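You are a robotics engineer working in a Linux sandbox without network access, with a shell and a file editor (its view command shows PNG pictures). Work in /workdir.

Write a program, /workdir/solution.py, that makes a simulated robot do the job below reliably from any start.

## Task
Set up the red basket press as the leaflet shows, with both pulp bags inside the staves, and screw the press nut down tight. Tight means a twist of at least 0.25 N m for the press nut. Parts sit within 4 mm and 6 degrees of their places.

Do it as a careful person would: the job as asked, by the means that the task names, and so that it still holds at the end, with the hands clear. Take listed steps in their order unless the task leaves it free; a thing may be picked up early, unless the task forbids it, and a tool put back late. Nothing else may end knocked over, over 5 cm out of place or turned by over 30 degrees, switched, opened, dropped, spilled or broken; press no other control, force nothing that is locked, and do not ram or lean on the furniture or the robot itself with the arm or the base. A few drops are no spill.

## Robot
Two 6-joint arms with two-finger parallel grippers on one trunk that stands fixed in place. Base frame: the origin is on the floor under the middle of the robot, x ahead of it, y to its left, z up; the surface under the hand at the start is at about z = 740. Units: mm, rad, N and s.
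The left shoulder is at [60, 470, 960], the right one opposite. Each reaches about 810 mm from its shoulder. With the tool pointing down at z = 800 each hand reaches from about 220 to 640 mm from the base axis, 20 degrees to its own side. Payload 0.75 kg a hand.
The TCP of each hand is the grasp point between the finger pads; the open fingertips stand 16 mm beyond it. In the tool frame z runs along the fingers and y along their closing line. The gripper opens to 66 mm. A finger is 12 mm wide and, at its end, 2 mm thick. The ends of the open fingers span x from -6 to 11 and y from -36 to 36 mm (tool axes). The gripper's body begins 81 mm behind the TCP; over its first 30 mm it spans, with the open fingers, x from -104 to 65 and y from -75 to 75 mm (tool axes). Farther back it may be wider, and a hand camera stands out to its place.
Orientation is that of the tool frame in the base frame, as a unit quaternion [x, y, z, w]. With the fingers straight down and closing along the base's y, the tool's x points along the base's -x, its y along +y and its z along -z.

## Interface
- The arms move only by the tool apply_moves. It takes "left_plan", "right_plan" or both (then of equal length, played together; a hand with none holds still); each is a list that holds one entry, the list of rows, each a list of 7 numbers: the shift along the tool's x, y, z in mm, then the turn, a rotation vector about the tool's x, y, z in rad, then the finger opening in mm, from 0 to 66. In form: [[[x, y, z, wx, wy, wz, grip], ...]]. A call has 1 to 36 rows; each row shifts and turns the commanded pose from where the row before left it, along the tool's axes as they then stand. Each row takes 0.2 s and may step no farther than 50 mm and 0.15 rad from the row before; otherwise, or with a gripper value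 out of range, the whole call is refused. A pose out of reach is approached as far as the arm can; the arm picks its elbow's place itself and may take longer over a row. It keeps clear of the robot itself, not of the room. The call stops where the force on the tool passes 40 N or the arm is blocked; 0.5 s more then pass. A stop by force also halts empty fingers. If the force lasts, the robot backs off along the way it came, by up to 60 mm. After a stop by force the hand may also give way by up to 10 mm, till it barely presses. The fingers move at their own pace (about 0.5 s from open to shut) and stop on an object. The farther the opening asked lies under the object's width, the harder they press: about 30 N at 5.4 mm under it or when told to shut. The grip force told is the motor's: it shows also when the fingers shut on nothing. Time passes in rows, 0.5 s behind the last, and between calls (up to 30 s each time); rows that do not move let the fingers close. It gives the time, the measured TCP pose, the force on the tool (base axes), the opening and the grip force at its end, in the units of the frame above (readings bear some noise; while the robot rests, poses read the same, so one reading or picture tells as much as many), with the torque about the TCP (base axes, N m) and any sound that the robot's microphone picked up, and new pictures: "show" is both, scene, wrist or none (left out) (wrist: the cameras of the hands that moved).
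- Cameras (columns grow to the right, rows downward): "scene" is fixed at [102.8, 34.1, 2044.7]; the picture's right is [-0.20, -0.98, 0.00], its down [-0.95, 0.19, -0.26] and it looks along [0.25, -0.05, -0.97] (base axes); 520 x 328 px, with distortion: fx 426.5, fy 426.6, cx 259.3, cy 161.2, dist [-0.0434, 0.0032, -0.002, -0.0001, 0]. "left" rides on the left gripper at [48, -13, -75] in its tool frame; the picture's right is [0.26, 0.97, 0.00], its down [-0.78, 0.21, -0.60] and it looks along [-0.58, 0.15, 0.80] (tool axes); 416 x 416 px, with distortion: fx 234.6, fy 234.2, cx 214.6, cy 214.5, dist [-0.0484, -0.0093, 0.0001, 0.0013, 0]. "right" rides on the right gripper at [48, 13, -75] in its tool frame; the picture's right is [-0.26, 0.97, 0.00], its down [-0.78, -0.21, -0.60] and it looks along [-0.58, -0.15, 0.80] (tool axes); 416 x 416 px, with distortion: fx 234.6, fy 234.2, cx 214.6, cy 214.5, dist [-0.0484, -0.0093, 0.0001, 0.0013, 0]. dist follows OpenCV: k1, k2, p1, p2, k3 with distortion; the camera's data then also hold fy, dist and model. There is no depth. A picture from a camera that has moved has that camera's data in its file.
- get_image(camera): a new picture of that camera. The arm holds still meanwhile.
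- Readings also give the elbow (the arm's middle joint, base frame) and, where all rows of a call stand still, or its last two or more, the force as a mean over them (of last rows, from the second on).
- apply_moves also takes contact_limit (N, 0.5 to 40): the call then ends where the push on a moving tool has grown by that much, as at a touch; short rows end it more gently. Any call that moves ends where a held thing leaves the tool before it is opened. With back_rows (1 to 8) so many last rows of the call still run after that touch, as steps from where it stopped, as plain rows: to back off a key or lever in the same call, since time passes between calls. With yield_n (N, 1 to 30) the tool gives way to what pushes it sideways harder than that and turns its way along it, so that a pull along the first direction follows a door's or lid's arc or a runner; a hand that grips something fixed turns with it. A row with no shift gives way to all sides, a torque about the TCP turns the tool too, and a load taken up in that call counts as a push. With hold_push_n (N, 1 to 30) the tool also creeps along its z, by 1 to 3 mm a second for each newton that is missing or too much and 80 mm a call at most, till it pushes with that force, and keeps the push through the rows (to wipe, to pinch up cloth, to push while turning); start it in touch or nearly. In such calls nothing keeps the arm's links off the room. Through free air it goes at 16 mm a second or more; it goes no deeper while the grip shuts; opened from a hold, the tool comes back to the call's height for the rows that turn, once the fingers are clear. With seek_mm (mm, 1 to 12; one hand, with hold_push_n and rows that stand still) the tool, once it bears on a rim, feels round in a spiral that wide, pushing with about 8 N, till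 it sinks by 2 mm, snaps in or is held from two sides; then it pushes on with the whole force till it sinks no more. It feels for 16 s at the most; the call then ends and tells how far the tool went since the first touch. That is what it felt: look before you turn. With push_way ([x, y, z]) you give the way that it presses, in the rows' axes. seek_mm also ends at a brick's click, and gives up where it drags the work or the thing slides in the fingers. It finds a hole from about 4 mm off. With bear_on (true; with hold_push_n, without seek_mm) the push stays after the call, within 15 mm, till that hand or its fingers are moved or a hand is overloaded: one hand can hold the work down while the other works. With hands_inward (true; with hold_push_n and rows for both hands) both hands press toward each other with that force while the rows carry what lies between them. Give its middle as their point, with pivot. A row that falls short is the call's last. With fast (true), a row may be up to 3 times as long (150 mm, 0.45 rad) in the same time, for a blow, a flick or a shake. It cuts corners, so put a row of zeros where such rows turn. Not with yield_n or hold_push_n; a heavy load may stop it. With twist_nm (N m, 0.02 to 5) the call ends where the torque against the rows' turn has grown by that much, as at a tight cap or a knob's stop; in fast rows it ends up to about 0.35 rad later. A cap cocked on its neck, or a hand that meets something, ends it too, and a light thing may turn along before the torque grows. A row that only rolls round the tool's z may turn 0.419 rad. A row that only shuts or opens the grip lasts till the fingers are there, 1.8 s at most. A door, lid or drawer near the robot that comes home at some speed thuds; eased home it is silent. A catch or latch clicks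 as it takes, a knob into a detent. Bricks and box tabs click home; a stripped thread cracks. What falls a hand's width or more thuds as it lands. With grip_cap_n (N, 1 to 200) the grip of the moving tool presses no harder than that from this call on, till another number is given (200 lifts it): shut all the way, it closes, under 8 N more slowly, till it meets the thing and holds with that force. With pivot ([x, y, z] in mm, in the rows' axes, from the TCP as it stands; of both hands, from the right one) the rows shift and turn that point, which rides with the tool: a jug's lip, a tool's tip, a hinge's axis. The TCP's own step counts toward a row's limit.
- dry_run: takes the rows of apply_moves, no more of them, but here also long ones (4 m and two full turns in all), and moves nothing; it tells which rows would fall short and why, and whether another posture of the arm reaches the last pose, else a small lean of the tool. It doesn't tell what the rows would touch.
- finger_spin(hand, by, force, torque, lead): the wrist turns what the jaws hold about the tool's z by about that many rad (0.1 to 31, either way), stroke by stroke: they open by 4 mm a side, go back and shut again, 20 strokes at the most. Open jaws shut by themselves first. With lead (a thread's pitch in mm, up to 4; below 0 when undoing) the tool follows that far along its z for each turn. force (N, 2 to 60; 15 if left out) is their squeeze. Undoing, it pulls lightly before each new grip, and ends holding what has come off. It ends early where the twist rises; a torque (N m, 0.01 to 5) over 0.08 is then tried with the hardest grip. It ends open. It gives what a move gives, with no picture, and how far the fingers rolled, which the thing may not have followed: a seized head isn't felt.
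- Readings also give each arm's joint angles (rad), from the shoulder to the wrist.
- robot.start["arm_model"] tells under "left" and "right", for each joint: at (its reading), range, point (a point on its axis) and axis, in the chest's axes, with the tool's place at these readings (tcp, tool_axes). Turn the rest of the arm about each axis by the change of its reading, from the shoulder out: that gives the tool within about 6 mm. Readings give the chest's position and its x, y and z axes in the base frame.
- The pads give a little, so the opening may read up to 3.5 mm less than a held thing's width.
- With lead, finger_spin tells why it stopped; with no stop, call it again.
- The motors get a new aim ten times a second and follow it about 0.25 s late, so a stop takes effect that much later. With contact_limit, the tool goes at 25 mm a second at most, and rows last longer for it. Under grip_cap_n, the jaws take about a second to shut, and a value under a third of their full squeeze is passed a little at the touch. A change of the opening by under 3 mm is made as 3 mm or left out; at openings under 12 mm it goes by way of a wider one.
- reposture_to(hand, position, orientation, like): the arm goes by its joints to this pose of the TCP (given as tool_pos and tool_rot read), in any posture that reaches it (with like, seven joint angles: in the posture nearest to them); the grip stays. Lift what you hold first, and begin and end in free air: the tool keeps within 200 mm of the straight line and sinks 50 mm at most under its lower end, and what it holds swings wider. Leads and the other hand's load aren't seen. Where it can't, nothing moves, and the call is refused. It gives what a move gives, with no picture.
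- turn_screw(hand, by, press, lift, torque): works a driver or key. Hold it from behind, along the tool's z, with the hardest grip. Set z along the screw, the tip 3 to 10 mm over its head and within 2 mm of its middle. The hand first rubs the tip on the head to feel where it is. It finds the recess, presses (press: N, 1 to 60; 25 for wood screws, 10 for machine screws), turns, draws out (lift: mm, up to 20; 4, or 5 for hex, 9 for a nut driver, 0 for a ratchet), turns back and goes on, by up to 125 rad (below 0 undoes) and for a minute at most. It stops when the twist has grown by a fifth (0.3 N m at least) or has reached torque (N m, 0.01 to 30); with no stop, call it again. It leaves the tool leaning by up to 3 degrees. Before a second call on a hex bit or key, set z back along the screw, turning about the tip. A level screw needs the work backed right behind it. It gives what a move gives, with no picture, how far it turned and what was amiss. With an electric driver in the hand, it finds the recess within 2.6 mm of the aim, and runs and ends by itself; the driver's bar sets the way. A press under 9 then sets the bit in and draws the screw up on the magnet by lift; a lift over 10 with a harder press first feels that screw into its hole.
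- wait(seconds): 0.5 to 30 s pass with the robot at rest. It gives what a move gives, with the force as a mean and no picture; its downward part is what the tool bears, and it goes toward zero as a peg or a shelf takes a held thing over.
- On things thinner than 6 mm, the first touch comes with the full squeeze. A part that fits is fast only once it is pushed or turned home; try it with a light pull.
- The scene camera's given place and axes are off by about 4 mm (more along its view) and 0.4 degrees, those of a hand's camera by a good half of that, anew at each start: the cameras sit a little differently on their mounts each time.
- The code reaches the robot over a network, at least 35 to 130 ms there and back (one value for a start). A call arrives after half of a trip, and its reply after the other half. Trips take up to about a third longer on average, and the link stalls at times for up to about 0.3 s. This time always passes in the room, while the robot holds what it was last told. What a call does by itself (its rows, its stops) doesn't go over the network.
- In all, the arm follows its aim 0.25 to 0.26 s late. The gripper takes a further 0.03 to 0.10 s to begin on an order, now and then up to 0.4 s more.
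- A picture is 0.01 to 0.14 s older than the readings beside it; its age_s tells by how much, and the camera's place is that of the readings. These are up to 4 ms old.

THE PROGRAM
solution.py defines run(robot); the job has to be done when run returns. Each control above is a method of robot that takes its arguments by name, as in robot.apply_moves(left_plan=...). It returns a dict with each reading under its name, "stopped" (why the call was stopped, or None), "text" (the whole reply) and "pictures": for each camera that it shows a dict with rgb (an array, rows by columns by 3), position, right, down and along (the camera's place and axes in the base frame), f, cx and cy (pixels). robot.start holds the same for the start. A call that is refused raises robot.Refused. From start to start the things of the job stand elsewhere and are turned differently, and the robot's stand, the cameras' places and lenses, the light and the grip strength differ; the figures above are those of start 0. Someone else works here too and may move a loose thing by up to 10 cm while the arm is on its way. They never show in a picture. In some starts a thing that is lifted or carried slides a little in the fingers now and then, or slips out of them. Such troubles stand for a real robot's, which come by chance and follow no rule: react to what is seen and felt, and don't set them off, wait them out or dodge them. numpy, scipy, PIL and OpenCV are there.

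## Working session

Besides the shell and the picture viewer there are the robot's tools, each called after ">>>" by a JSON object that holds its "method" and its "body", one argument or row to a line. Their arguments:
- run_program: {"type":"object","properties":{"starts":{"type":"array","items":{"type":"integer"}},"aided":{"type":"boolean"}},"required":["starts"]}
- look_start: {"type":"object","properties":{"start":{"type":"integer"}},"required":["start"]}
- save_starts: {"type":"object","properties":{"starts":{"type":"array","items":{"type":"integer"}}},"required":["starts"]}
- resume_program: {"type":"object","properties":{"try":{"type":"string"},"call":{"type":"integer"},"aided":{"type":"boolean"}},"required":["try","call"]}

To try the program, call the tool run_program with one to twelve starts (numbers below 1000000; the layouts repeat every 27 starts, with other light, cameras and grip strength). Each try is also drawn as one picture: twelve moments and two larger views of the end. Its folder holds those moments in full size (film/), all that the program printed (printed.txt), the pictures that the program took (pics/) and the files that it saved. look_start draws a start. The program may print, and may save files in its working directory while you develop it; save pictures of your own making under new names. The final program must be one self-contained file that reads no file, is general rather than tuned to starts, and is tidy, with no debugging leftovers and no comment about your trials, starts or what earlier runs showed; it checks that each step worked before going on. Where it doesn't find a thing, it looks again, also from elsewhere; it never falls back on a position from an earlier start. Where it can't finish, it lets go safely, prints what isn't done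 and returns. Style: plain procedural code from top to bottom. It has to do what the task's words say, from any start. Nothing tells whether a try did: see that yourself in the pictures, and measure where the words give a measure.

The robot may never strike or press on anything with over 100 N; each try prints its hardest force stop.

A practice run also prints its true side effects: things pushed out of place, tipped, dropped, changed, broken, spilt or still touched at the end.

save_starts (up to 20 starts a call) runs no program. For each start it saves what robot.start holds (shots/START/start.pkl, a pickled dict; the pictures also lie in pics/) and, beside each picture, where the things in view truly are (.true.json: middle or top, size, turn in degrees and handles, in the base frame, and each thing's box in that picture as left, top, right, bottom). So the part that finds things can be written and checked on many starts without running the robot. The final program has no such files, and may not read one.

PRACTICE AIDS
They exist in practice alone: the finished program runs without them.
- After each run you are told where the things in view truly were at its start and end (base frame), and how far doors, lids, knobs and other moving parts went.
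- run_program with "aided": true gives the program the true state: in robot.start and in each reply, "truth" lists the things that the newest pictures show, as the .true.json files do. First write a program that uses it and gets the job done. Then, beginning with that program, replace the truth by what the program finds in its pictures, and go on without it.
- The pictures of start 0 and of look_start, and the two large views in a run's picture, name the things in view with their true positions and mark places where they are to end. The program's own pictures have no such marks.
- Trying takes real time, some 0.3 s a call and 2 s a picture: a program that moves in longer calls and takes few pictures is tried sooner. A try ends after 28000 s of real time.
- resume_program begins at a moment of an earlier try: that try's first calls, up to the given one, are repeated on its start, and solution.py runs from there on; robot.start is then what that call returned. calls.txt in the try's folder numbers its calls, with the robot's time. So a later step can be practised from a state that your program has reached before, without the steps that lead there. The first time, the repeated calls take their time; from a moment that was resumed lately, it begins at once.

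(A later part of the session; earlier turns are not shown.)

```bash
cd /workdir; wc -l dev/src/*; cat dev/src/1_geometry* dev/src/2_models*
```

```text
  149 dev/src/1_geometry.py
  213 dev/src/2_models.py
  374 dev/src/3_vision.py
  132 dev/src/4_search.py
  346 dev/src/5_motion.py
   87 dev/src/6_survey.py
  207 dev/src/7_grips.py
  292 dev/src/8_handling.py
  149 dev/src/9_run.py
 1949 total
"""Sets up the basket press: bags, staves, hoop, plate, block, washer and nut.

Every part has a mesh. The meshes are fitted to the edges in the pictures, and one Kalman filter keeps
the poses of the parts together with the errors of the arms and of the cameras. Grips and paths are
chosen against that model, and each step is checked by sight or touch before the next one begins.
Units: mm, rad, N. Poses are 4 x 4 matrices; twists are (shift, turn) in the moving frame.
"""
from contextlib import suppress
from itertools import cycle, islice

import cv2
import numpy as np
from scipy.linalg import block_diag
from scipy.sparse.csgraph import dijkstra
from scipy.spatial.distance import cdist
from scipy.spatial.transform import Rotation

PI = np.pi
DEG = PI / 180
TABLE = 740.0
HANDS = ('left', 'right')
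OTHER = {'left': 'right', 'right': 'left'}
RANDOM = np.random.default_rng(0)
norm = np.linalg.norm


class Trouble(Exception):
    """A step did not go as it should."""


def require(condition, complaint):
    if not condition:
        raise Trouble(complaint)


# ---------------------------------------------------------------- poses

def shift(x=0.0, y=0.0, z=0.0):
    p = np.stack(np.broadcast_arrays(x, y, z), -1)
    T = np.tile(np.eye(4), p.shape[:-1] + (1, 1))
    T[..., :3, 3] = p
    return T


def spin(axis, angle):
    """A turn about 'x', 'y' or 'z'."""
    i, j = {'x': (1, 2), 'y': (2, 0), 'z': (0, 1)}[axis]
    T = np.tile(np.eye(4), np.shape(angle) + (1, 1))
    T[..., i, i] = T[..., j, j] = np.cos(angle)
    T[..., j, i] = np.sin(angle)
    T[..., i, j] = -np.sin(angle)
    return T


def pose(rotation, position):
    T = np.eye(4)
    T[:3, :3], T[:3, 3] = rotation, position
    return T


def inverse(T):
    return np.linalg.inv(T)


def apply(T, points):
    """Points (n x 3) moved by one pose, or by each of many."""
    return np.asarray(points, float) @ np.swapaxes(T[..., :3, :3], -1, -2) + (T[:3, 3] if T.ndim == 2 else T[..., None, :3, 3])


def from_twist(v):
    return pose(Rotation.from_rotvec(v[3:]).as_matrix(), v[:3])


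def to_twist(T):
    return np.r_[T[:3, 3], Rotation.from_matrix(T[:3, :3]).as_rotvec()]


def adjoint(T):
    R = T[:3, :3]
    return np.block([[R, np.cross(T[:3, 3], R.T).T], [np.zeros((3, 3)), R]])


def unit(v):
    return v / (norm(v, axis=-1, keepdims=True) + 1e-12)


def yaw_of(T):
    return np.arctan2(T[1, 0], T[0, 0])


def wrap(angle, period=2 * PI):
    return (angle + period / 2) % period - period / 2


def pointing(heading, tilt):
    """The tool pointing down, its fingers leaning by tilt toward heading and closing across it."""
    return spin('z', heading) @ spin('y', PI - np.asarray(tilt))


def combinations(*values):
    return [a.ravel() for a in np.meshgrid(*values, indexing='ij')]


# ---------------------------------------------------------------- the arms

SHOULDER = {'left': np.array([60.0, 470, 960]), 'right': np.array([60.0, -470, 960])}
AXES = 'zyyzyz'
LINKS = np.array([[0, 0, 0], [59.55, 0, 300], [0, 0, 200], [0, 0, 100], [0, 0, 104.75], [0, 0, 95.0]])
UPPER_ARM, FOREARM, WRIST = np.hypot(59.55, 300), 300.0, 199.75
CROOK = np.arctan2(59.55, 300)
LOWEST = np.array([-2.9, -1.5, CROOK + 0.2, -2.6, 0.2, -2.93])
HIGHEST = np.array([2.9, 1.205, 2.75, 2.6, 2.1, 2.93])


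def link_poses(hand, q):
    """The frames of the six joints and of the TCP."""
    T, frames = shift(*SHOULDER[hand]), []
    for j in range(6):
        frames.append(T @ spin(AXES[j], q[..., j]))
        T = frames[-1] @ shift(*LINKS[j])
    return frames + [T]


def forward(hand, q):
    return link_poses(hand, q)[-1]


def jacobian(hand, q):
    """The TCP's twist for a turn of each joint."""
    frames = link_poses(hand, q)
    back = inverse(frames[-1])
    return np.stack([adjoint(back @ F)[:, 3 + 'xyz'.index(a)] for F, a in zip(frames, AXES)], 1)


def solve_joints(hand, T):
    """Joint angles for TCP poses, with the wrist bent downward; out of reach the elbow is straight."""
    w = T[..., :3, 3] - WRIST * T[..., :3, 2] - SHOULDER[hand]
    waist = np.arctan2(w[..., 1], w[..., 0])
    bend = np.arccos(np.clip(((w * w).sum(-1) - UPPER_ARM ** 2 - FOREARM ** 2) / (2 * UPPER_ARM * FOREARM), -1, 1))
    shoulder = (np.arctan2(np.hypot(w[..., 0], w[..., 1]), w[..., 2]) - CROOK
                - np.arctan2(FOREARM * np.sin(bend), UPPER_ARM + FOREARM * np.cos(bend)))
    M = spin('y', -shoulder - bend - CROOK) @ spin('z', -waist) @ T
    return np.stack([waist, shoulder, bend + CROOK, np.arctan2(M[..., 1, 2], M[..., 0, 2]),
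                     np.arccos(np.clip(M[..., 2, 2], -1, 1)), np.arctan2(M[..., 2, 1], -M[..., 2, 0])], -1)


def joint_room(q):
    """How far the joints stay inside their usable ranges."""
    return np.minimum(q - LOWEST, HIGHEST - q).min(-1)


# ---------------------------------------------------------------- meshes

def loft(loops):
    """Quads between closed loops that run anticlockwise, up the outside and in over the top."""
    a = np.array(loops, float)
    b = np.roll(a, -1, 1)
    return np.stack([a[:-1], b[:-1], b[1:], a[1:]], 2).reshape(-1, 4, 3)


def level(outline, z):
    return np.c_[outline, np.full(len(outline), z)]


def circle(r, n, phase=0.0):
    a = np.arange(n) * 2 * PI / n + phase
    return r * np.c_[np.cos(a), np.sin(a)]


def rectangle(x0, x1, y0, y1):
    return np.array([[x1, y1], [x0, y1], [x0, y0], [x1, y0]], float)


def lathe(profile, n=32, phase=0.0):
    return loft([level(circle(r, n, phase), z) for r, z in profile])


def prism(outline, z0, z1):
    middle = outline * 0 + outline.mean(0)
    return loft([level(middle, z0), level(outline, z0), level(outline, z1), level(middle, z1)])


def box(x0, x1, y0, y1, z0, z1):
    return prism(rectangle(x0, x1, y0, y1), z0, z1)


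def around(quads, n):
    return np.concatenate([apply(spin('z', 2 * PI * i / n), quads) for i in range(n)])


def normals(quads):
    return unit(np.cross(quads[:, 2] - quads[:, 0], quads[:, 3] - quads[:, 1]))


def mesh(*pieces):
    """Faces and edges from pieces: (quads, colours of tops and sides, how far their edges are trusted)."""
    quads = np.concatenate([p[0] for p in pieces])
    colours = np.concatenate([np.tile(np.array(p[1], float), (len(p[0]), 1, 1)) for p in pieces])
    colour = colours[:, 1] + (colours[:, 0] - colours[:, 1]) * np.maximum(normals(quads)[:, 2:], 0)
    trust = np.concatenate([np.full(len(p[0]), p[2]) for p in pieces])
    shared = {}
    for face, corners in enumerate(np.round(quads + 1e-4, 2)):
        for k in range(4):
            a, b = tuple(corners[k]), tuple(corners[(k + 1) % 4])
            if a != b:
                shared.setdefault((min(a, b), max(a, b)), []).append(face)
    ends = np.array(list(shared))
    faces = np.array([(f[0], f[-1]) for f in shared.values()])
    sides = normals(quads)[faces]
    flat = np.where(faces[:, 0] == faces[:, 1], 0, (sides[:, 0] * sides[:, 1]).sum(1))
    keep = (flat < 0.9999) & (trust[faces].max(1) > 0)
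    return dict(quads=quads, colour=colour, ends=ends[keep], sides=sides[keep], sharp=flat[keep] < 0.75,
                trust=trust[faces].max(1)[keep])


def merged(placed):
    """One mesh from (mesh, pose) pairs."""
    moved = [dict(m, quads=apply(T, m['quads']), ends=apply(T, m['ends']), sides=m['sides'] @ T[:3, :3].T) for m, T in placed]
    return {key: np.concatenate([m[key] for m in moved]) for key in moved[0]}


def slab(x0, x1, y0, y1, z0, z1, inner=-1e3, outer=1e3, lean=0.0):
    """A solid for clearance checks: a box, cut to the ring between two radii and leant about y."""
    return np.array([x0, y0, z0]), np.array([x1, y1, z1]), inner, outer, lean


def ring(inner, outer, z0, z1):
    return slab(-1e3, 1e3, -1e3, 1e3, z0, z1, inner or -1e3, outer)


def surface_points(quads, spacing):
    """Points on the quads, about that far apart."""
    points = []
    for a, b, c, d in quads:
        u, v = combinations(*[np.linspace(0, 1, int(max(norm(p - q), norm(r - s)) / spacing * 1.5) + 2)
                              for p, q, r, s in ((a, b, d, c), (a, d, b, c))])
        points.append(np.c_[(1 - u) * (1 - v), u * (1 - v), u * v, (1 - u) * v] @ np.array([a, b, c, d]))
    points = np.concatenate(points)
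    points = points[np.argsort(-norm(points - points.mean(0), axis=1))]
    return points[np.unique(np.round(points / spacing), axis=0, return_index=True)[1]]


# ---------------------------------------------------------------- the parts of the press

WOOD, BLACK = (150, 118, 85), (38, 38, 45)
RED, DULL_RED, BRIGHT_RED = ((165, 90, 82), (84, 19, 12)), ((108, 55, 51),) * 2, ((175, 88, 76), (115, 45, 30))
OAK, PINE, WALNUT = ((222, 156, 92), (134, 81, 22)), ((240, 190, 133), (175, 130, 78)), ((81, 48, 27), (61, 30, 7))
IRON, BRASS, STEEL = ((86, 80, 78), (38, 25, 16)), ((252, 178, 55), (152, 100, 27)), ((200, 188, 178),) * 2
CLOTH, VARNISH = ((245, 218, 172), (195, 170, 140)), ((130, 88, 68), (66, 36, 9))
PAPER, HOLE, SEAM = ((232, 215, 199),) * 2, ((48, 13, 9),) * 2, ((165, 130, 90),) * 2
FLOOR, RIM, SOCKET_RADIUS, SPINDLE_TOP = 30.0, 56.0, 56.3, 190.0
STAVE_LENGTH, BAG_HEIGHT, LEAFLET_LEAN = 110.0, 70.0, 0.497
RACK_SLOTS = shift(*combinations(66 * np.arange(-1.5, 2), 50.0 * np.arange(-1, 2), [8.0]))


def base_mesh():
    corner, t = 1 / np.cos(PI / 12), np.tan(PI / 12)
    cell = np.array([[65.6, 65.6 * t], [47.8, 47.8 * t], [47.8, -47.8 * t], [65.6, -65.6 * t]])
    socket = rectangle(SOCKET_RADIUS - 5.45, SOCKET_RADIUS + 5.45, -11, 11)
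    return mesh((lathe([(96.2, 28.5), (96.2, 46)], 48), RED, 0.15), (lathe([(96.2, 46), (92.7, 46)], 48), RED, 0.6),
                (lathe([(92.7, 46), (92.7, 23.5)], 48), RED, 0.15), (lathe([(92.7, 23.5), (0, 23.5)], 48), DULL_RED, 0),
                (lathe([(65.6 * corner, 23.5), (65.6 * corner, RIM)], 12, PI / 12), RED, 0.15),
                (lathe([(47.8 * corner, RIM), (47.8 * corner, 23.5)], 12, PI / 12), RED, 0),
                (around(loft([level(cell, RIM), level(socket, RIM)]), 12), RED, 1),
                (around(loft([level(socket, RIM), level(socket, FLOOR)]), 12), HOLE, 0),
                (box(-4.4, 4.4, -47.8, 47.8, FLOOR, 42), RED, 0),
                (lathe([(5.7, 42), (5.7, SPINDLE_TOP), (0, SPINDLE_TOP)], 24), STEEL, 0.3),
                (around(lathe([(6, 4), (6, 7), (0, 7)], 6) + [117, 0, 0], 3), STEEL, 0.1),
                (around(lathe([(14, 0), (14, 4), (0, 4)], 8) + [117, 0, 0], 3), DULL_RED, 0))


def bag_mesh():
    a = np.linspace(-1, 1, 17) * np.arccos(8.5 / 45.4)
    outline = 45.4 * np.c_[np.cos(a), np.sin(a)] - [26.7, 0]
    foot = [(0, 0), (0.8, 0), (0.95, 2.5), (0.95, 4.5), (1, 12)]
    loops = [level(outline * size + [26.7, 0], z) for size, z in foot + [(size, BAG_HEIGHT - z) for size, z in foot[::-1]]]
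    return mesh(*[(loft(loops[a:b + 1]), colours, 0.5) for a, b, colours in
                  ((0, 2, CLOTH), (2, 3, SEAM), (3, 6, CLOTH), (6, 7, SEAM), (7, 9, CLOTH))])


def stave_mesh():
    def outline(x, y, bevel):
        half = np.array([[x, y - bevel], [x - bevel, y], [bevel - x, y], [-x, y - bevel]])
        return np.r_[half, -half]
    end, full = outline(4, 9.5, 0.3), outline(5, 10.5, 1)
    return mesh((loft([level(0 * end, 0), level(end, 0), level(full, 1.5), level(full, STAVE_LENGTH - 1.5),
                       level(end, STAVE_LENGTH), level(0 * end, STAVE_LENGTH)]), OAK, 1))


def bore(r, height, colours=HOLE):
    return lathe([(r, height), (r, 0)], 24), colours, 1


def nut_mesh():
    ball = lathe([(6.8 * np.sin(t), -6.8 * np.cos(t)) for t in np.linspace(0, PI, 7)], 12) + [23.5, 0, 0]
    neck = apply(spin('y', PI / 2), lathe([(5, 13), (5, 23.5)], 10))
    return mesh((lathe([(6.5, 0), (14, 0), (14, 22), (6.5, 22)], 24), BRIGHT_RED, 1), bore(6.5, 22),
                (around(np.concatenate([ball, neck]) + [0, 0, 13.7], 4), BRIGHT_RED, 1))


# For each kind: its mesh, its solids and the turn about z that leaves it the same (0: any).
KINDS = {
    'base': (base_mesh(), [ring(0, 96, 0, FLOOR), ring(92, 96, 0, 46), ring(47.5, 67, 0, RIM), ring(0, 6, 0, SPINDLE_TOP),
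                           slab(-4.5, 4.5, -48, 48, 0, 42), ring(0, 131, 0, 9), slab(-120, -90, -6, 6, 20, 40)], 2 * PI),
    'bag': (bag_mesh(), [slab(8.2, 46, -46, 46, 0, BAG_HEIGHT, outer=45.2)], 2 * PI),
    'stave': (stave_mesh(), [slab(-5, 5, -10.5, 10.5, 0, STAVE_LENGTH)], PI),
    'hoop': (mesh((lathe([(68, 0), (68, 22), (53.6, 22), (53.6, 19)], 48), IRON, 1),
                  (lathe([(53.6, 19), (64, 19), (64, 0), (68, 0)], 48), IRON, 0)),
             [ring(64, 68, 0, 22), ring(53.6, 68, 19, 22)], 0),
    'plate': (mesh((lathe([(6.7, 0), (45, 0), (45, 14), (20, 14), (20, 50), (6.7, 50)], 36), PINE, 1), bore(6.7, 50, WALNUT)),
              [ring(0, 45, 0, 14), ring(0, 20, 0, 50)], 0),
    'block': (mesh((box(-18, 18, -44, 44, 0, 24), VARNISH, 1), (lathe([(6.8, 24.05), (0, 24.05)], 20), HOLE, 1)),
              [slab(-18, 18, -44, 44, 0, 24)], PI),
    'washer': (mesh((lathe([(6.5, 0), (17, 0), (17, 6), (6.5, 6)]), BRASS, 1), bore(6.5, 6, WALNUT)),
               [ring(0, 17, 0, 6)], 0),
    'stand': (mesh((box(-20, 20, -20, 20, 0, 6), WALNUT, 1), (lathe([(9, 6), (9, 16), (0, 16)], 12), WALNUT, 0)),
              [ring(0, 28, 0, 6), ring(0, 9, 0, 16)], PI / 2),
    'nut': (nut_mesh(), [ring(0, 14, 0, 22), slab(-31, 31, -6, 6, 7, 20.5, inner=19), slab(-6, 6, -31, 31, 7, 20.5, inner=19)], PI / 2),
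    'rack': (mesh((box(-114.5, 114.5, -77.5, 77.5, 0, 8), WALNUT, 0.2),
                  *[(box(x - 15.5, x + 15.5, -77.5, 77.5, 8, 30), WALNUT, 0.2) for x in 66 * np.arange(-1.5, 2)]),
             [slab(-115, 115, -78, 78, 0, 30)], PI),
    'leaflet': (mesh((apply(spin('y', LEAFLET_LEAN), box(0, 2, -210, 210, 0, 304)), PAPER, 0.3)),
                [slab(0, 6, -212, 212, 0, 306, lean=LEAFLET_LEAN), slab(0, 185, -212, 212, 0, 4)], 2 * PI),
}
KINDS = {kind: dict(zip(('mesh', 'solids', 'period'), entry)) for kind, entry in KINDS.items()}
for entry in KINDS.values():
    corners = entry['mesh']['quads'].reshape(-1, 3)
    entry['middle'] = (corners.min(0) + corners.max(0)) / 2
    entry['radius'] = norm(corners - entry['middle'], axis=1).max()
    low, high = corners.min(0), corners.max(0)
    entry['marks'] = np.c_[tuple(combinations(*np.c_[low, high][:2] * 0.7, [0, 6, min(high[2], 45)]))]


# ---------------------------------------------------------------- the shape of the hands

# Cross-sections of a finger: z, x from, x to, and y from, y to beyond half the opening.
FINGER = np.array([[-81, -24, 22, 7, 30], [-67, -26, 24, 7, 28], [-59, -32, 28, 7, 27], [-51, -28, 31, 6, 27],
                   [-39, -22.5, 24, 5, 24], [-8, -8.5, 17, 2, 11], [16, 1.5, 12, 0, 2.5]])
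PAD = np.array([5.0, 0, 7])
FINGER_SKIN = loft([level(rectangle(*s[1:]), s[0]) for s in FINGER])
FINGER_POINTS = np.r_[surface_points(FINGER_SKIN[:16], 10), surface_points(FINGER_SKIN[16:], 6.5)]
HAND_BALLS = np.array([[x, y, -97, 19] for x in (-14, 8) for y in np.linspace(-58, 58, 6)]
                      + [[-50, 0, -110, 20], [-80, -9, -112, 26], [-80, 9, -112, 26], [0, 0, -135, 38], [0, 0, -170, 34],
                         [0, 0, -200, 34], [30, 0, -100, 14]], float)
CAMERA_BALL = {'left': [53, -14, -83, 17], 'right': [53, 14, -83, 17]}


def hand_balls(hand, gap):
    """Centres (in the tool frame, for one opening or many) and radii of balls that cover the hand."""
    finger = level(FINGER_POINTS, 0)
    balls = np.r_[finger, finger * [1, -1, 1, 1], HAND_BALLS, [CAMERA_BALL[hand]]]
    side = np.r_[np.repeat([0.5, -0.5], len(finger)), np.zeros(len(HAND_BALLS) + 1)]
    return balls[:, :3] + np.multiply.outer(gap, side)[..., None] * [0, 1, 0], balls[:, 3]


def hand_quads(gap):
    """What a hand hides from a camera, a little oversize."""
    sections = FINGER + [0, -1.2, 1.2, -1.2, 1.2] + np.r_[np.zeros((6, 5)), [[1.5, 0, 0, 0, 0]]]
    fingers = [loft([level(rectangle(x0, x1, *sorted((side * (gap / 2 + y0), side * (gap / 2 + y1)))), z)
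                     for z, x0, x1, y0, y1 in sections]) for side in (1, -1)]
    return np.concatenate(fingers + [box(-32, 26, -75, 75, -113, -82), box(-104, -32, -24, 24, -135, -88),
                                     box(-30, 30, -35, 35, -215, -113), box(26, 66, -28, 28, -110, -84)])
```

```bash
cd /workdir; cat dev/src/3_vision* dev/src/4_search*
```

```text
# ---------------------------------------------------------------- what is believed, and how firmly

# A thing (or camera) has a pose in its parent's frame and six places in the covariance. An arm has twelve:
# the fixed offsets of its joint readings, and a slack that changes as it moves.
THINGS, ARMS, NOW = {}, {}, {}
JOINT_OFFSETS = np.array([1.2, 0.7, 0.7, 3.5, 2, 3.5]) * DEG
JOINT_SLACK = np.array([1, 1, 1.5, 3, 3, 3]) * 1e-3
SWELL = 0.2


def frame(name):
    """The pose of a hand, camera or thing, and how its twist depends on the filter's errors."""
    J = np.zeros((6, len(NOW['cov'])))
    if name == 'table':
        return np.eye(4), J
    if name in ARMS:
        arm = ARMS[name]
        q = arm['q'] + arm['offset'] + arm['slack']
        J[:, arm['at']] = np.tile(jacobian(name, q), 2)
        return forward(name, q), J
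    thing = THINGS[name]
    T, J = frame(thing['parent'])
    J = adjoint(inverse(thing['T'])) @ J
    J[:, thing['at']] += np.eye(6)
    return T @ thing['T'], J


def where(name):
    if name == 'table':
        return np.eye(4)
    if name in ARMS:
        return forward(name, ARMS[name]['q'] + ARMS[name]['offset'] + ARMS[name]['slack'])
    return where(THINGS[name]['parent']) @ THINGS[name]['T']


def new_places(sd):
    n = len(NOW['cov'])
    NOW['cov'] = np.pad(NOW['cov'], (0, len(sd)))
    NOW['cov'][n:, n:] = np.diag(np.square(sd))
    return slice(n, n + len(sd))


def spread(sd, about=np.eye(4)):
    """The covariance of a thing's twist, from deviations along the axes of a frame on it."""
    A = adjoint(about) * sd
    return A @ A.T


def put(name, parent, T, cov):
    """Believes afresh that the thing has this pose in its parent's frame."""
    if name not in THINGS:
        THINGS[name] = dict(kind=name.split()[0], at=new_places(np.zeros(6)))
    at = THINGS[name]['at']
    THINGS[name].update(parent=parent, T=T, lost=False)
    NOW['cov'][at, :] = NOW['cov'][:, at] = 0
    NOW['cov'][at, at] = cov


def forget(name):
    THINGS[name]['lost'] = True


def loosen(name, cov):
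    at = THINGS[name]['at']
    NOW['cov'][at, at] += cov


def relabel(name, turn):
    """Takes another frame for a part, in which it looks the same."""
    at, A = THINGS[name]['at'], adjoint(inverse(turn))
    THINGS[name]['T'] = THINGS[name]['T'] @ turn
    NOW['cov'][at, :] = A @ NOW['cov'][at, :]
    NOW['cov'][:, at] = NOW['cov'][:, at] @ A.T


def relative(name, to):
    """The pose of a thing in another frame, and how it depends on the filter's errors."""
    (T, J), (To, Jo) = frame(name), frame(to)
    T = inverse(To) @ T
    return T, J - adjoint(inverse(T)) @ Jo


def correct(H, information, pull, noise):
    """The Kalman step for evidence on the twist H x, given as information and gradient."""
    PH = NOW['cov'] @ H.T
    gain = inverse(np.eye(6) + information @ (H @ PH + noise))
    x = PH @ gain @ pull
    cov = NOW['cov'] - PH @ gain @ information @ PH.T
    NOW['cov'] = (cov + cov.T) / 2
    for arm in ARMS.values():
        arm['offset'] = arm['offset'] + x[arm['at']][:6]
        arm['slack'] = arm['slack'] + x[arm['at']][6:]
    for thing in THINGS.values():
        thing['T'] = thing['T'] @ from_twist(x[thing['at']])


def note_readings(reply):
    """Takes in the readings of a reply; the slack is forgotten as far as the arm has moved."""
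    NOW['reply'] = reply
    for hand, arm in ARMS.items():
        q = solve_joints(hand, pose(Rotation.from_quat(reply[hand + '_tool_rot']).as_matrix(), reply[hand + '_tool_pos']))
        kept = np.exp(-np.abs(q - arm['q']).max() / 0.6)
        at = slice(arm['at'].start + 6, arm['at'].stop)
        NOW['cov'][at, :] *= kept
        NOW['cov'][:, at] *= kept
        NOW['cov'][at, at] += np.diag(JOINT_SLACK ** 2 * (1 - kept ** 2))
        arm.update(q=q, slack=arm['slack'] * kept, gap=reply[hand + '_finger_gap'])


def camera_pose(picture):
    u, _, v = np.linalg.svd(np.array([picture['right'], picture['down'], picture['along']]).T)
    return pose(u @ v, picture['position'])


def begin_beliefs(start):
    THINGS.clear()
    NOW.update(cov=np.zeros((0, 0)), lens={})
    for hand in HANDS:
        ARMS[hand] = dict(at=new_places(np.r_[JOINT_OFFSETS, JOINT_SLACK]), q=np.zeros(6), offset=np.zeros(6), slack=np.zeros(6))
    note_readings(start)
    for name, picture in start['pictures'].items():
        parent = name if name in HANDS else 'table'
        sd = [2.5, 2.5, 4.5, 0.005, 0.005, 0.005] if name in HANDS else [4, 4, 9, 0.008, 0.008, 0.008]
        put('camera ' + name, parent, inverse(where(parent)) @ camera_pose(picture), spread(sd))
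        NOW['lens'][name] = dict(picture, rgb=None, size=picture['rgb'].shape[1::-1])


def parts(but=()):
    return [name for name, thing in THINGS.items() if thing['kind'] in KINDS and not thing['lost'] and name not in but]


def kind_of(name):
    return KINDS[name.split()[0]]


def children(name):
    return [child for child in parts() if THINGS[child]['parent'] == name]


def middle_of(name):
    return apply(where(name), kind_of(name)['middle'])


# ---------------------------------------------------------------- pictures and what they should show

def view_of(name, picture):
    """A picture with the camera's pose and the arms as they stand now."""
    rgb = picture['rgb'].astype(np.float32)
    return dict(picture, name=name, rgb=rgb, size=rgb.shape[1::-1], camera=where('camera ' + name), arms=arm_quads(),
                linear=cv2.GaussianBlur(((rgb + 8) / 263) ** 2.2, (0, 0), 0.5))


def pixels(lens, X):
    """Where points in the camera's frame show in its picture."""
    k1, k2, p1, p2, k3 = lens['dist']
    x, y = X[..., 0] / np.maximum(X[..., 2], 1), X[..., 1] / np.maximum(X[..., 2], 1)
    r2 = np.minimum(x * x + y * y, 2.2)
    g = 1 + r2 * (k1 + r2 * (k2 + r2 * k3))
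    return np.stack([lens['f'] * (x * g + 2 * p1 * x * y + p2 * (r2 + 2 * x * x)) + lens['cx'],
                     lens['fy'] * (y * g + p1 * (r2 + 2 * y * y) + 2 * p2 * x * y) + lens['cy']], -1)


def in_picture(lens, uv, border=3):
    return (uv > border).all(-1) & (uv < np.array(lens['size']) - 1 - border).all(-1)


def arm_quads(hands=HANDS):
    quads = []
    for hand in hands:
        arm = ARMS[hand]
        frames = link_poses(hand, arm['q'] + arm['offset'])
        quads += [apply(where(hand), hand_quads(arm['gap'])), apply(frames[0], box(-50, 50, -55, 55, -130, 30)),
                  apply(frames[1], box(-25, 60, -45, 45, -20, 325)), apply(frames[2], box(-30, 30, -45, 45, -25, 310))]
    return np.concatenate(quads)


def backdrop(view, but=()):
    """Faces and colours of the arms and of all known parts."""
    shapes = [(apply(where(name), kind_of(name)['mesh']['quads']), kind_of(name)['mesh']['colour']) for name in parts(but)]
    return [np.concatenate(a) for a in zip((view['arms'], np.tile(BLACK, (len(view['arms']), 1))), *shapes)]


def cast(eye, rays, quads, colours):
    """The distance and the colour that each ray meets."""
    V = quads - eye
    N = normals(quads)
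    offset = (N * V[:, 0]).sum(1)
    axis = unit(rays.mean(0))
    centre = V.mean(1)
    width = np.arcsin(np.minimum(norm(V - centre[:, None], axis=2).max(1) / norm(centre, axis=1), 1))
    near = np.arccos(np.clip(unit(centre) @ axis, -1, 1)) < np.arccos(min((rays @ axis).min(), 1)) + width * (1 + (width > 1.5))
    facing = np.flatnonzero((offset < 0) & near)
    distance = np.where(rays[:, 2] < -1e-3, (TABLE - eye[2]) / np.minimum(rays[:, 2], -1e-3), 5e3)
    face = np.full(len(rays), -1)
    walls, r = np.cross(np.roll(V[facing], -1, 1), V[facing]).astype(np.float32), rays.astype(np.float32)
    i, j = np.nonzero((r @ walls[:, 0].T >= 0) & (r @ walls[:, 2].T >= 0))
    hit = ((r[i] * walls[j, 1]).sum(1) >= 0) & ((r[i] * walls[j, 3]).sum(1) >= 0)
    i, j = i[hit], facing[j[hit]]
    far = offset[j] / np.minimum((rays[i] * N[j]).sum(1), -1e-9)
    order = np.argsort(-far)
    order = order[far[order] < distance[i[order]]]
    distance[i[order]], face[i[order]] = far[order], j[order]
    return distance, np.where(face[:, None] < 0, WOOD, colours[face])


def edge_samples(lens, shape, T, others, most=500, border=3):
    """Points on the edges of a mesh that the camera should see, with the step of colour across each."""
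    eye = lens['camera'][:3, 3]
    local_eye = apply(inverse(T), eye)
    a, b = shape['ends'][:, 0], shape['ends'][:, 1]
    front = ((local_eye - a)[:, None] * shape['sides']).sum(2) > 0
    sight = (a + b) / 2 - local_eye
    length = norm(np.cross(b - a, unit(sight)), axis=1) / norm(sight, axis=1) * lens['f']
    length *= np.where(shape['sharp'], front.any(1), front[:, 0] != front[:, 1])
    count = np.diff(np.r_[0, np.floor(np.cumsum(length) / max(2.5, length.sum() / most) + 0.5)]).astype(int)
    e = np.repeat(np.arange(len(a)), count)
    t = (np.arange(len(e)) - np.repeat(np.cumsum(count) - count, count) + 0.5) / count[e]
    points = a[e] + (b - a)[e] * t[:, None]
    seen = inverse(lens['camera']) @ T
    uv = pixels(lens, apply(seen, points))
    ok = in_picture(lens, uv, border) & (apply(seen, points)[:, 2] > 10)
    if ok.sum() < 6:
        return None
    e, points, uv = e[ok], points[ok], uv[ok]
    along = unit(b - a)[e]
    across = unit(pixels(lens, apply(seen, points + 0.2 * along)) - uv)[:, ::-1] * [-1, 1]
    side = unit(np.cross(points - local_eye, along))
    side *= np.sign(((pixels(lens, apply(seen, points + 0.2 * side)) - uv) * across).sum(1))[:, None]
    rays = np.concatenate([unit(points - local_eye) + side * k / lens['f'] for k in (-0.15, 0.15, -1.3, 1.3)]) @ T[:3, :3].T
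    met, colour = cast(eye, unit(rays), np.r_[others[0], apply(T, shape['quads'])], np.r_[others[1], shape['colour']])
    met, colour = met.reshape(4, -1), np.log(colour.reshape(4, -1, 3) + 20)
    step = colour[3] - colour[2]
    ok = ((met[:2].max(0) > norm(points - local_eye, axis=1) * 0.996 - 2.5) & (norm(step, axis=1) > 0.12)
          & (norm(colour[1] - colour[0] - step, axis=1) < 0.4))
    if ok.sum() < 6:
        return None
    points, uv = points[ok], uv[ok]
    moves = np.r_[np.eye(3)[:, None] + 0 * points, np.cross(np.eye(3)[:, None], points)]
    motion = np.moveaxis(pixels(lens, apply(seen, points + 1e-4 * moves)) - uv, 0, 2) / 1e-4
    swell = (pixels(lens, apply(seen, points + 0.1 * unit(shape['sides'][e[ok]].sum(1)))) - uv) / 0.1
    return dict(points=points, uv=uv, across=across[ok], step=unit(step[ok]), trust=shape['trust'][e[ok]], motion=motion,
                swell=swell, share=ok.sum() / count.sum())


def edge_peaks(view, samples, reach):
    """Offsets and strengths of the strongest edges across each sample."""
    offsets = np.arange(-reach - 0.5, reach + 0.51, 0.5)
    across = samples['across']
    profile = 0
    for k in (-1, 0, 1):
        at = ((samples['uv'] + k * across[:, ::-1] * [1, -1])[:, None] + offsets[:, None] * across[:, None]).astype(np.float32)
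        profile = profile + cv2.remap(view['linear'], at[..., 0], at[..., 1], cv2.INTER_CUBIC, borderMode=cv2.BORDER_REPLICATE) / 3
    mean = profile.mean(1, keepdims=True) + 0.02
    slope = (profile[:, 2:] - profile[:, :-2]) / mean / 2.2
    strength = np.maximum((slope * samples['step'][:, None]).sum(2), 0.3 * norm(slope, axis=2))
    gain = (mean / (cv2.blur(profile, (9, 1))[:, 2:-2] + 0.02)).mean(2)
    a, b, c = strength[:, :-2], strength[:, 1:-1], strength[:, 2:]
    height = np.where((b >= a) & (b > c), b, 0) * gain
    best = np.arange(len(b))[:, None], np.argsort(-height, 1)[:, :4]
    return offsets[2:-2][best[1]] + 0.25 * (a - c)[best] / np.minimum((a - 2 * b + c)[best], -1e-9) * (height[best] > 0), height[best]


def gradients(view, blur):
    """The relative change of each colour along the columns and rows, with a blank border of 80 px."""
    if blur not in view:
        soft = cv2.GaussianBlur(view['rgb'], (0, 0), blur)
        g = np.stack(np.gradient(soft, axis=(1, 0)), 2) / (cv2.GaussianBlur(soft, (0, 0), 2) + 20)[:, :, None]
        view[blur] = np.pad(g.reshape(g.shape[:2] + (6,)) * np.float32(blur / 0.12), ((80, 80), (80, 80), (0, 0)))
    return view[blur]


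def edge_filters(samples, keep):
    return (samples['across'][keep][:, :, None] * samples['step'][keep][:, None]).reshape(-1, 6).astype(np.float32)


def coarse_twist(view, samples, cov):
    """The likeliest twist within the prior, by drawing ever closer round the best draws."""
    keep = slice(None, None, len(samples['uv']) // 150 + 1)
    motion, filters, trust = samples['motion'][keep], edge_filters(samples, keep), samples['trust'][keep]
    values, vectors = np.linalg.eigh(cov)
    root = vectors * np.sqrt(np.maximum(values, 0))
    motion = (motion @ root).astype(np.float32)
    reach = np.sqrt((motion ** 2).sum((1, 2)).mean())
    draws = RANDOM.normal(size=(int(np.clip(150 * reach, 300, 4000)), 6)) * 1.3
    width = min(reach / 3, 4.0)
    while True:
        G = gradients(view, 2.0 if width > 2 else 1.2)
        at = np.rint(samples['uv'][keep][..., None] + motion @ draws.T.astype(np.float32) + 80).astype(int)
        response = G[np.clip(at[:, 1], 0, G.shape[0] - 1), np.clip(at[:, 0], 0, G.shape[1] - 1)] @ filters[:, :, None]
        score = trust @ np.tanh(np.maximum(response[..., 0], 0)) / trust.sum() - 0.004 * (draws ** 2).sum(1)
        best = draws[np.argsort(-score)[:12]]
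        if width < 0.7:
            return root @ best[0]
        flat = motion.reshape(-1, 6)
        steps = np.linalg.cholesky(inverse(flat.T @ flat / len(motion) / (0.6 * width) ** 2 + 2 * np.eye(6)))
        draws = np.r_[best, np.repeat(best, 40, 0) + RANDOM.normal(size=(480, 6)) @ steps.T]
        width *= 0.65


def fit_edges(view, shape, T, cov, others):
    """Fits a mesh to the picture near the pose T. Gives the twist, the evidence and the match (0 to 1).
    A seventh unknown lets the mesh swell, so that its apparent thickness says little about its distance."""
    samples = edge_samples(view, shape, T, others)
    if samples is None:
        return None
    x = np.zeros(7)
    if np.einsum('nij,jk,nik->n', samples['motion'], cov, samples['motion']).mean() > 1.5 ** 2:
        x[:6] = coarse_twist(view, samples, cov)
    cov = block_diag(cov, SWELL ** 2)
    for reach, widths in ((5, (2, 1.5, 1.2, 1)), (3, (1, 0.8, 0.7, 0.7))):
        samples = edge_samples(view, shape, T @ from_twist(x[:6]), others, 900)
        if samples is None:
            return None
        offsets, heights = edge_peaks(view, samples, reach)
        J = np.einsum('ni,nij->nj', samples['across'], np.dstack([samples['motion'], samples['swell']]))
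        offsets = offsets + (J[:, :6] @ x[:6])[:, None]
        merit = heights ** 2 / (heights ** 2 + 0.12 ** 2) * np.sqrt(heights / (heights.max(1, keepdims=True) + 1e-9))
        for width in widths:
            like = merit * np.exp(-0.5 * ((offsets - (J @ x)[:, None]) / width) ** 2)
            total = like.sum(1)
            found = total / (total + 0.15)
            weight = found * samples['trust'] / width ** 2 / 3
            information, pull = J.T @ (J * weight[:, None]), J.T @ (weight * (like * offsets).sum(1) / (total + 1e-12))
            scaled = np.linalg.solve(np.eye(7) + information @ cov, pull)
            x = cov @ scaled
    shared = information[:6, 6] / (information[6, 6] + SWELL ** -2)
    trace_edges(samples, found, (like * offsets).sum(1) / (total + 1e-12) - J @ x, x)  #D
    return dict(twist=x[:6], information=information[:6, :6] - np.outer(shared, information[6, :6]), pull=pull[:6] - shared * pull[6],
                match=np.average(found, weights=samples['trust']), surprise=x @ scaled, count=len(found),
                share=samples['share'], uv=samples['uv'])


def shape_of(name):
    """The mesh to look for, and the parts in it: the rack is seen together with its staves."""
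    if name != 'rack':
        return kind_of(name)['mesh'], [name]
    staves = [THINGS[s]['T'] for s in children(name)] if name in THINGS else RACK_SLOTS
    return merged([(KINDS['rack']['mesh'], np.eye(4))] + [(KINDS['stave']['mesh'], T) for T in staves]), [name] + children(name)


def measure(view, name, doubt=0.0):
    """Fits a known part in a picture, allowing it this much further covariance, and changes no belief."""
    camera = 'camera ' + view['name']
    H = relative(name, camera)[1]
    shape, members = shape_of(name)
    noise = spread([0.1, 0.1, 0.1, 0.001, 0.001, 0.001])
    view.update(camera=where(camera), arms=arm_quads())
    fit = fit_edges(view, shape, where(name), H @ NOW['cov'] @ H.T + noise + doubt, backdrop(view, members))
    if fit is not None:
        fit.update(name=name, H=H, doubt=doubt, noise=noise + np.diag((0.04 * fit['twist']) ** 2))
    trace_fit(view, name, fit)  #D
    return fit


def convincing(fit):
    if fit is None:
        return False
    least = 0.47 if fit['name'].split()[0] in ('stave', 'base', 'rack') or THINGS[fit['name']]['parent'] == 'base' else 0.54
    return fit['count'] >= 20 and fit['match'] > least + 0.1 * (fit['count'] < 40) and fit['surprise'] < 30


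def accept(fit):
    loosen(fit['name'], fit['doubt'])
    correct(fit['H'], fit['information'], fit['pull'], fit['noise'])


def observe(view, name, doubt=0.0):
    """Updates the beliefs from the part's edges, if they are where they should be."""
    fit = measure(view, name, doubt)
    if convincing(fit):
        accept(fit)
    return convincing(fit)


# ---------------------------------------------------------------- finding a part from scratch

WORKSPACE = (245, 790, -570, 450)
ON_TABLE = np.array([1, 1, 0.02, 2e-4, 2e-4, 0])
UPRIGHT = {'washer': shift(z=17)}
NOTHING = [np.zeros((0, 4, 3)), np.zeros((0, 3))]


def tones(rgb):
    """Brightness and two colour ratios, each scaled by how much it may vary on one material."""
    r, g, b = np.moveaxis(np.log(np.asarray(rgb, np.float32) + 12), -1, 0)
    return np.stack([g / 0.5, (r - g) / 0.16, (g - b) / 0.2], -1)


def balanced_tones(view):
    """The picture's tones, shifted so that the table has its usual ones."""
    if 'tones' not in view:
        x, y = combinations(np.arange(280, 700, 8.0), np.arange(-500, 500, 8.0))
        uv = pixels(view, apply(inverse(view['camera']), np.c_[x, y, np.full(len(x), TABLE)]))
        u, v = uv[in_picture(view, uv)].astype(int).T
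        seen = tones(view['rgb'])
        table = seen[v, u]
        table = table[np.abs(table - tones(WOOD))[:, 1:].max(1) < 1.6]
        view['tones'] = seen + (tones(WOOD) - np.median(table, 0) if len(table) > 50 else 0)
    return view['tones']


def colour_share(view, shape, T, others):
    """How well the mesh, and the table round it, explain the colours of the picture (0 to 1)."""
    eye = view['camera'][:3, 3]
    quads = apply(T, shape['quads'])
    area = norm(np.cross(quads[:, 2] - quads[:, 0], quads[:, 3] - quads[:, 1]), axis=1)
    area *= np.maximum((unit(eye - quads.mean(1)) * normals(quads)).sum(1), 0)
    points = np.einsum('nk,nkj->nj', RANDOM.dirichlet(np.ones(4), 200), quads[RANDOM.choice(len(quads), 200, p=area / area.sum())])
    low, high = quads.min((0, 1))[:2], quads.max((0, 1))[:2]
    points = np.r_[points, level((low + high) / 2 + circle(1, 40) * ((high - low) * 0.6 + 12), TABLE)]
    uv = pixels(view, apply(inverse(view['camera']), points))
    met, colour = cast(eye, unit(points - eye), np.r_[others[0], quads], np.r_[others[1], shape['colour']])
    ok = in_picture(view, uv) & (met > norm(points - eye, axis=1) - 1)
    u, v = np.rint(uv[ok]).astype(int).T
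    alike = np.exp(-0.25 * ((balanced_tones(view)[v, u] - tones(colour[ok])) ** 2).sum(1))
    own, round_it = np.split(alike, [ok[:200].sum()])
    return own.mean() * min(1, (round_it.sum() + 2) / (len(round_it) + 2) / 0.5) if len(own) > 10 else 0.0


def edge_maps(view):
    """For each of 12 directions, how much the picture has an edge across it there or close by."""
    if 'maps' not in view:
        G = gradients(view, 0.9)[79:-79, 79:-79]
        maps = [norm(G[..., :3] * np.cos(a) + G[..., 3:] * np.sin(a), axis=2) for a in np.arange(12) * PI / 12]
        maps = [np.tanh(1.5 * np.maximum(m - 1.3 * maps[k - 6], 0)).astype(np.float32) for k, m in enumerate(maps)]
        view['maps'] = np.array([cv2.blur(cv2.dilate(m, np.ones((2, 2))), (2, 2), anchor=(0, 0)) for m in maps])
    return view['maps']


def covered(view, quads):
    """The pixels that these faces cover."""
    X = apply(inverse(view['camera']), quads)
    X = X[(X[..., 2].min(1) > 4) & ((normals(X) * X[:, 0]).sum(1) < 0)]
    mask = np.zeros(view['size'][::-1], np.uint8)
    for quad in np.clip(pixels(view, X), -3e3, 3e3).astype(np.int32):
        cv2.fillConvexPoly(mask, quad, 1)
    return mask


def likely_poses(view, name, rest, area, count):
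    """Poses on the table at which the part's edges would lie best on those of the picture."""
    kind, (shape, members) = kind_of(name), shape_of(name)
    hidden = np.pad(cv2.dilate(covered(view, backdrop(view, members + ['stand'])[0]), np.ones((3, 3))), 1, constant_values=1)
    maps = np.where(hidden, np.float32(0.15), edge_maps(view))
    period = kind['period'] if rest[2, 2] > 0.9 else 2 * PI
    yaws = {'base': [0], 'leaflet': [-0.26, 0.26], 'rack': [-0.52, 0, 0.52]}.get(name, np.arange(0, period or 0.1, PI / 6))
    middle = apply(rest, kind['middle']) * [1, 1, 0]
    centred = shift(*-middle) @ rest
    centre = [(area[0] + area[1]) / 2, (area[2] + area[3]) / 2, TABLE]
    step = np.clip(1.5 * min(norm(centre - view['camera'][:3, 3]), 1.3 * (view['camera'][2, 3] - TABLE)) / view['f'], 2, 5)
    turns = int(np.ceil(0.25 * kind['radius'] / step)) if period else 1
    xs, ys = [np.linspace(a, b, 2 * int(np.ceil((b - a) / step / 30)) + 1) for a, b in (area[:2], area[2:])]
    dx, dy, turn = combinations(*[np.arange(a[0] - a[1], a[1] - a[0], step) for a in (xs, ys)], ((np.arange(turns) + 0.5) / turns - 0.5) * PI / 6)
    moves = np.c_[dx, dy, 0 * dx, 0 * dx, 0 * dx, turn].T.astype(np.float32)
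    found = []
    for x, y, yaw in zip(*combinations(xs[1::2], ys[1::2], yaws)):
        T = shift(x, y, TABLE)
        samples = edge_samples(view, shape, T @ spin('z', yaw) @ centred, NOTHING, 60 if kind['radius'] < 60 else 200, border=-60)
        if samples is None:
            continue
        motion = samples['motion'] @ adjoint(inverse(spin('z', yaw) @ centred))
        at = (samples['uv'][..., None].astype(np.float32) + 1.5 + motion.astype(np.float32) @ moves).astype(np.int32)
        across = np.rint(np.arctan2(samples['across'][:, 1], samples['across'][:, 0]) * 12 / PI).astype(int) % 12
        score = samples['trust'] @ maps[across[:, None], np.clip(at[:, 1], 0, maps.shape[1] - 1), np.clip(at[:, 0], 0, maps.shape[2] - 1)]
        for _ in range(2):
            k = score.argmax()
            found.append((score[k] / samples['trust'].sum(), x + dx[k], y + dy[k], yaw + turn[k]))
            score[np.hypot(dx - dx[k], dy - dy[k]) < 25] = 0
    chosen = []
    for entry in sorted(found, reverse=True):
        if len(chosen) < count and sum(np.hypot(entry[1] - c[1], entry[2] - c[2]) < 25 for c in chosen) < 2:
            chosen.append(entry)
    return [shift(x, y, TABLE) @ spin('z', yaw) @ centred for _, x, y, yaw in chosen]


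def table_spread(name, T, sd, turn):
    """The covariance of a part that can only slide and turn on the table."""
    about = inverse(T) @ shift(*apply(T, kind_of(name)['middle']))
    return spread(ON_TABLE * sd + [0, 0, 0, 0, 0, turn * (kind_of(name)['period'] > 0)], about)


def search(views, name, area=WORKSPACE, rests=None, count=8):
    """The place in the area that the pictures together favour for the part: (merit, pose), or (0, None)."""
    shape, members = shape_of(name)
    others = [backdrop(view, members + ['stand']) for view in views]
    best = 0, None
    for first in views:
        for T in [T for rest in rests or [UPRIGHT.get(name, np.eye(4))] for T in likely_poses(first, name, rest, area, count)]:
            if clearance(apply(T, [kind_of(name)['middle']]), members + ['stand'])[0] < 2:
                continue
            merits, weights = [0], [0.25]
            for view, rest_of_scene in sorted(zip(views, others), key=lambda pair: pair[0] is not first):
                fit = fit_edges(view, shape, T, table_spread(name, T, 3.5, 0.06), rest_of_scene)
                if fit is not None:
                    fitted = T @ from_twist(fit['twist'])
                    merits.append((fit['match'] - 0.35) * colour_share(view, shape, fitted, rest_of_scene) ** 0.5)
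                    weights.append(np.sqrt(min(fit['count'], 120) / 60) * min(1, fit['share'] / 0.4))
                    T = fitted if view is first else T
                    trace_search(view, name, fitted, fit, merits[-1])  #D
                if view is first and merits[-1] < 0.08:
                    break
            if np.average(merits, weights=weights) > best[0]:
                best = np.average(merits, weights=weights), T
    return best
```

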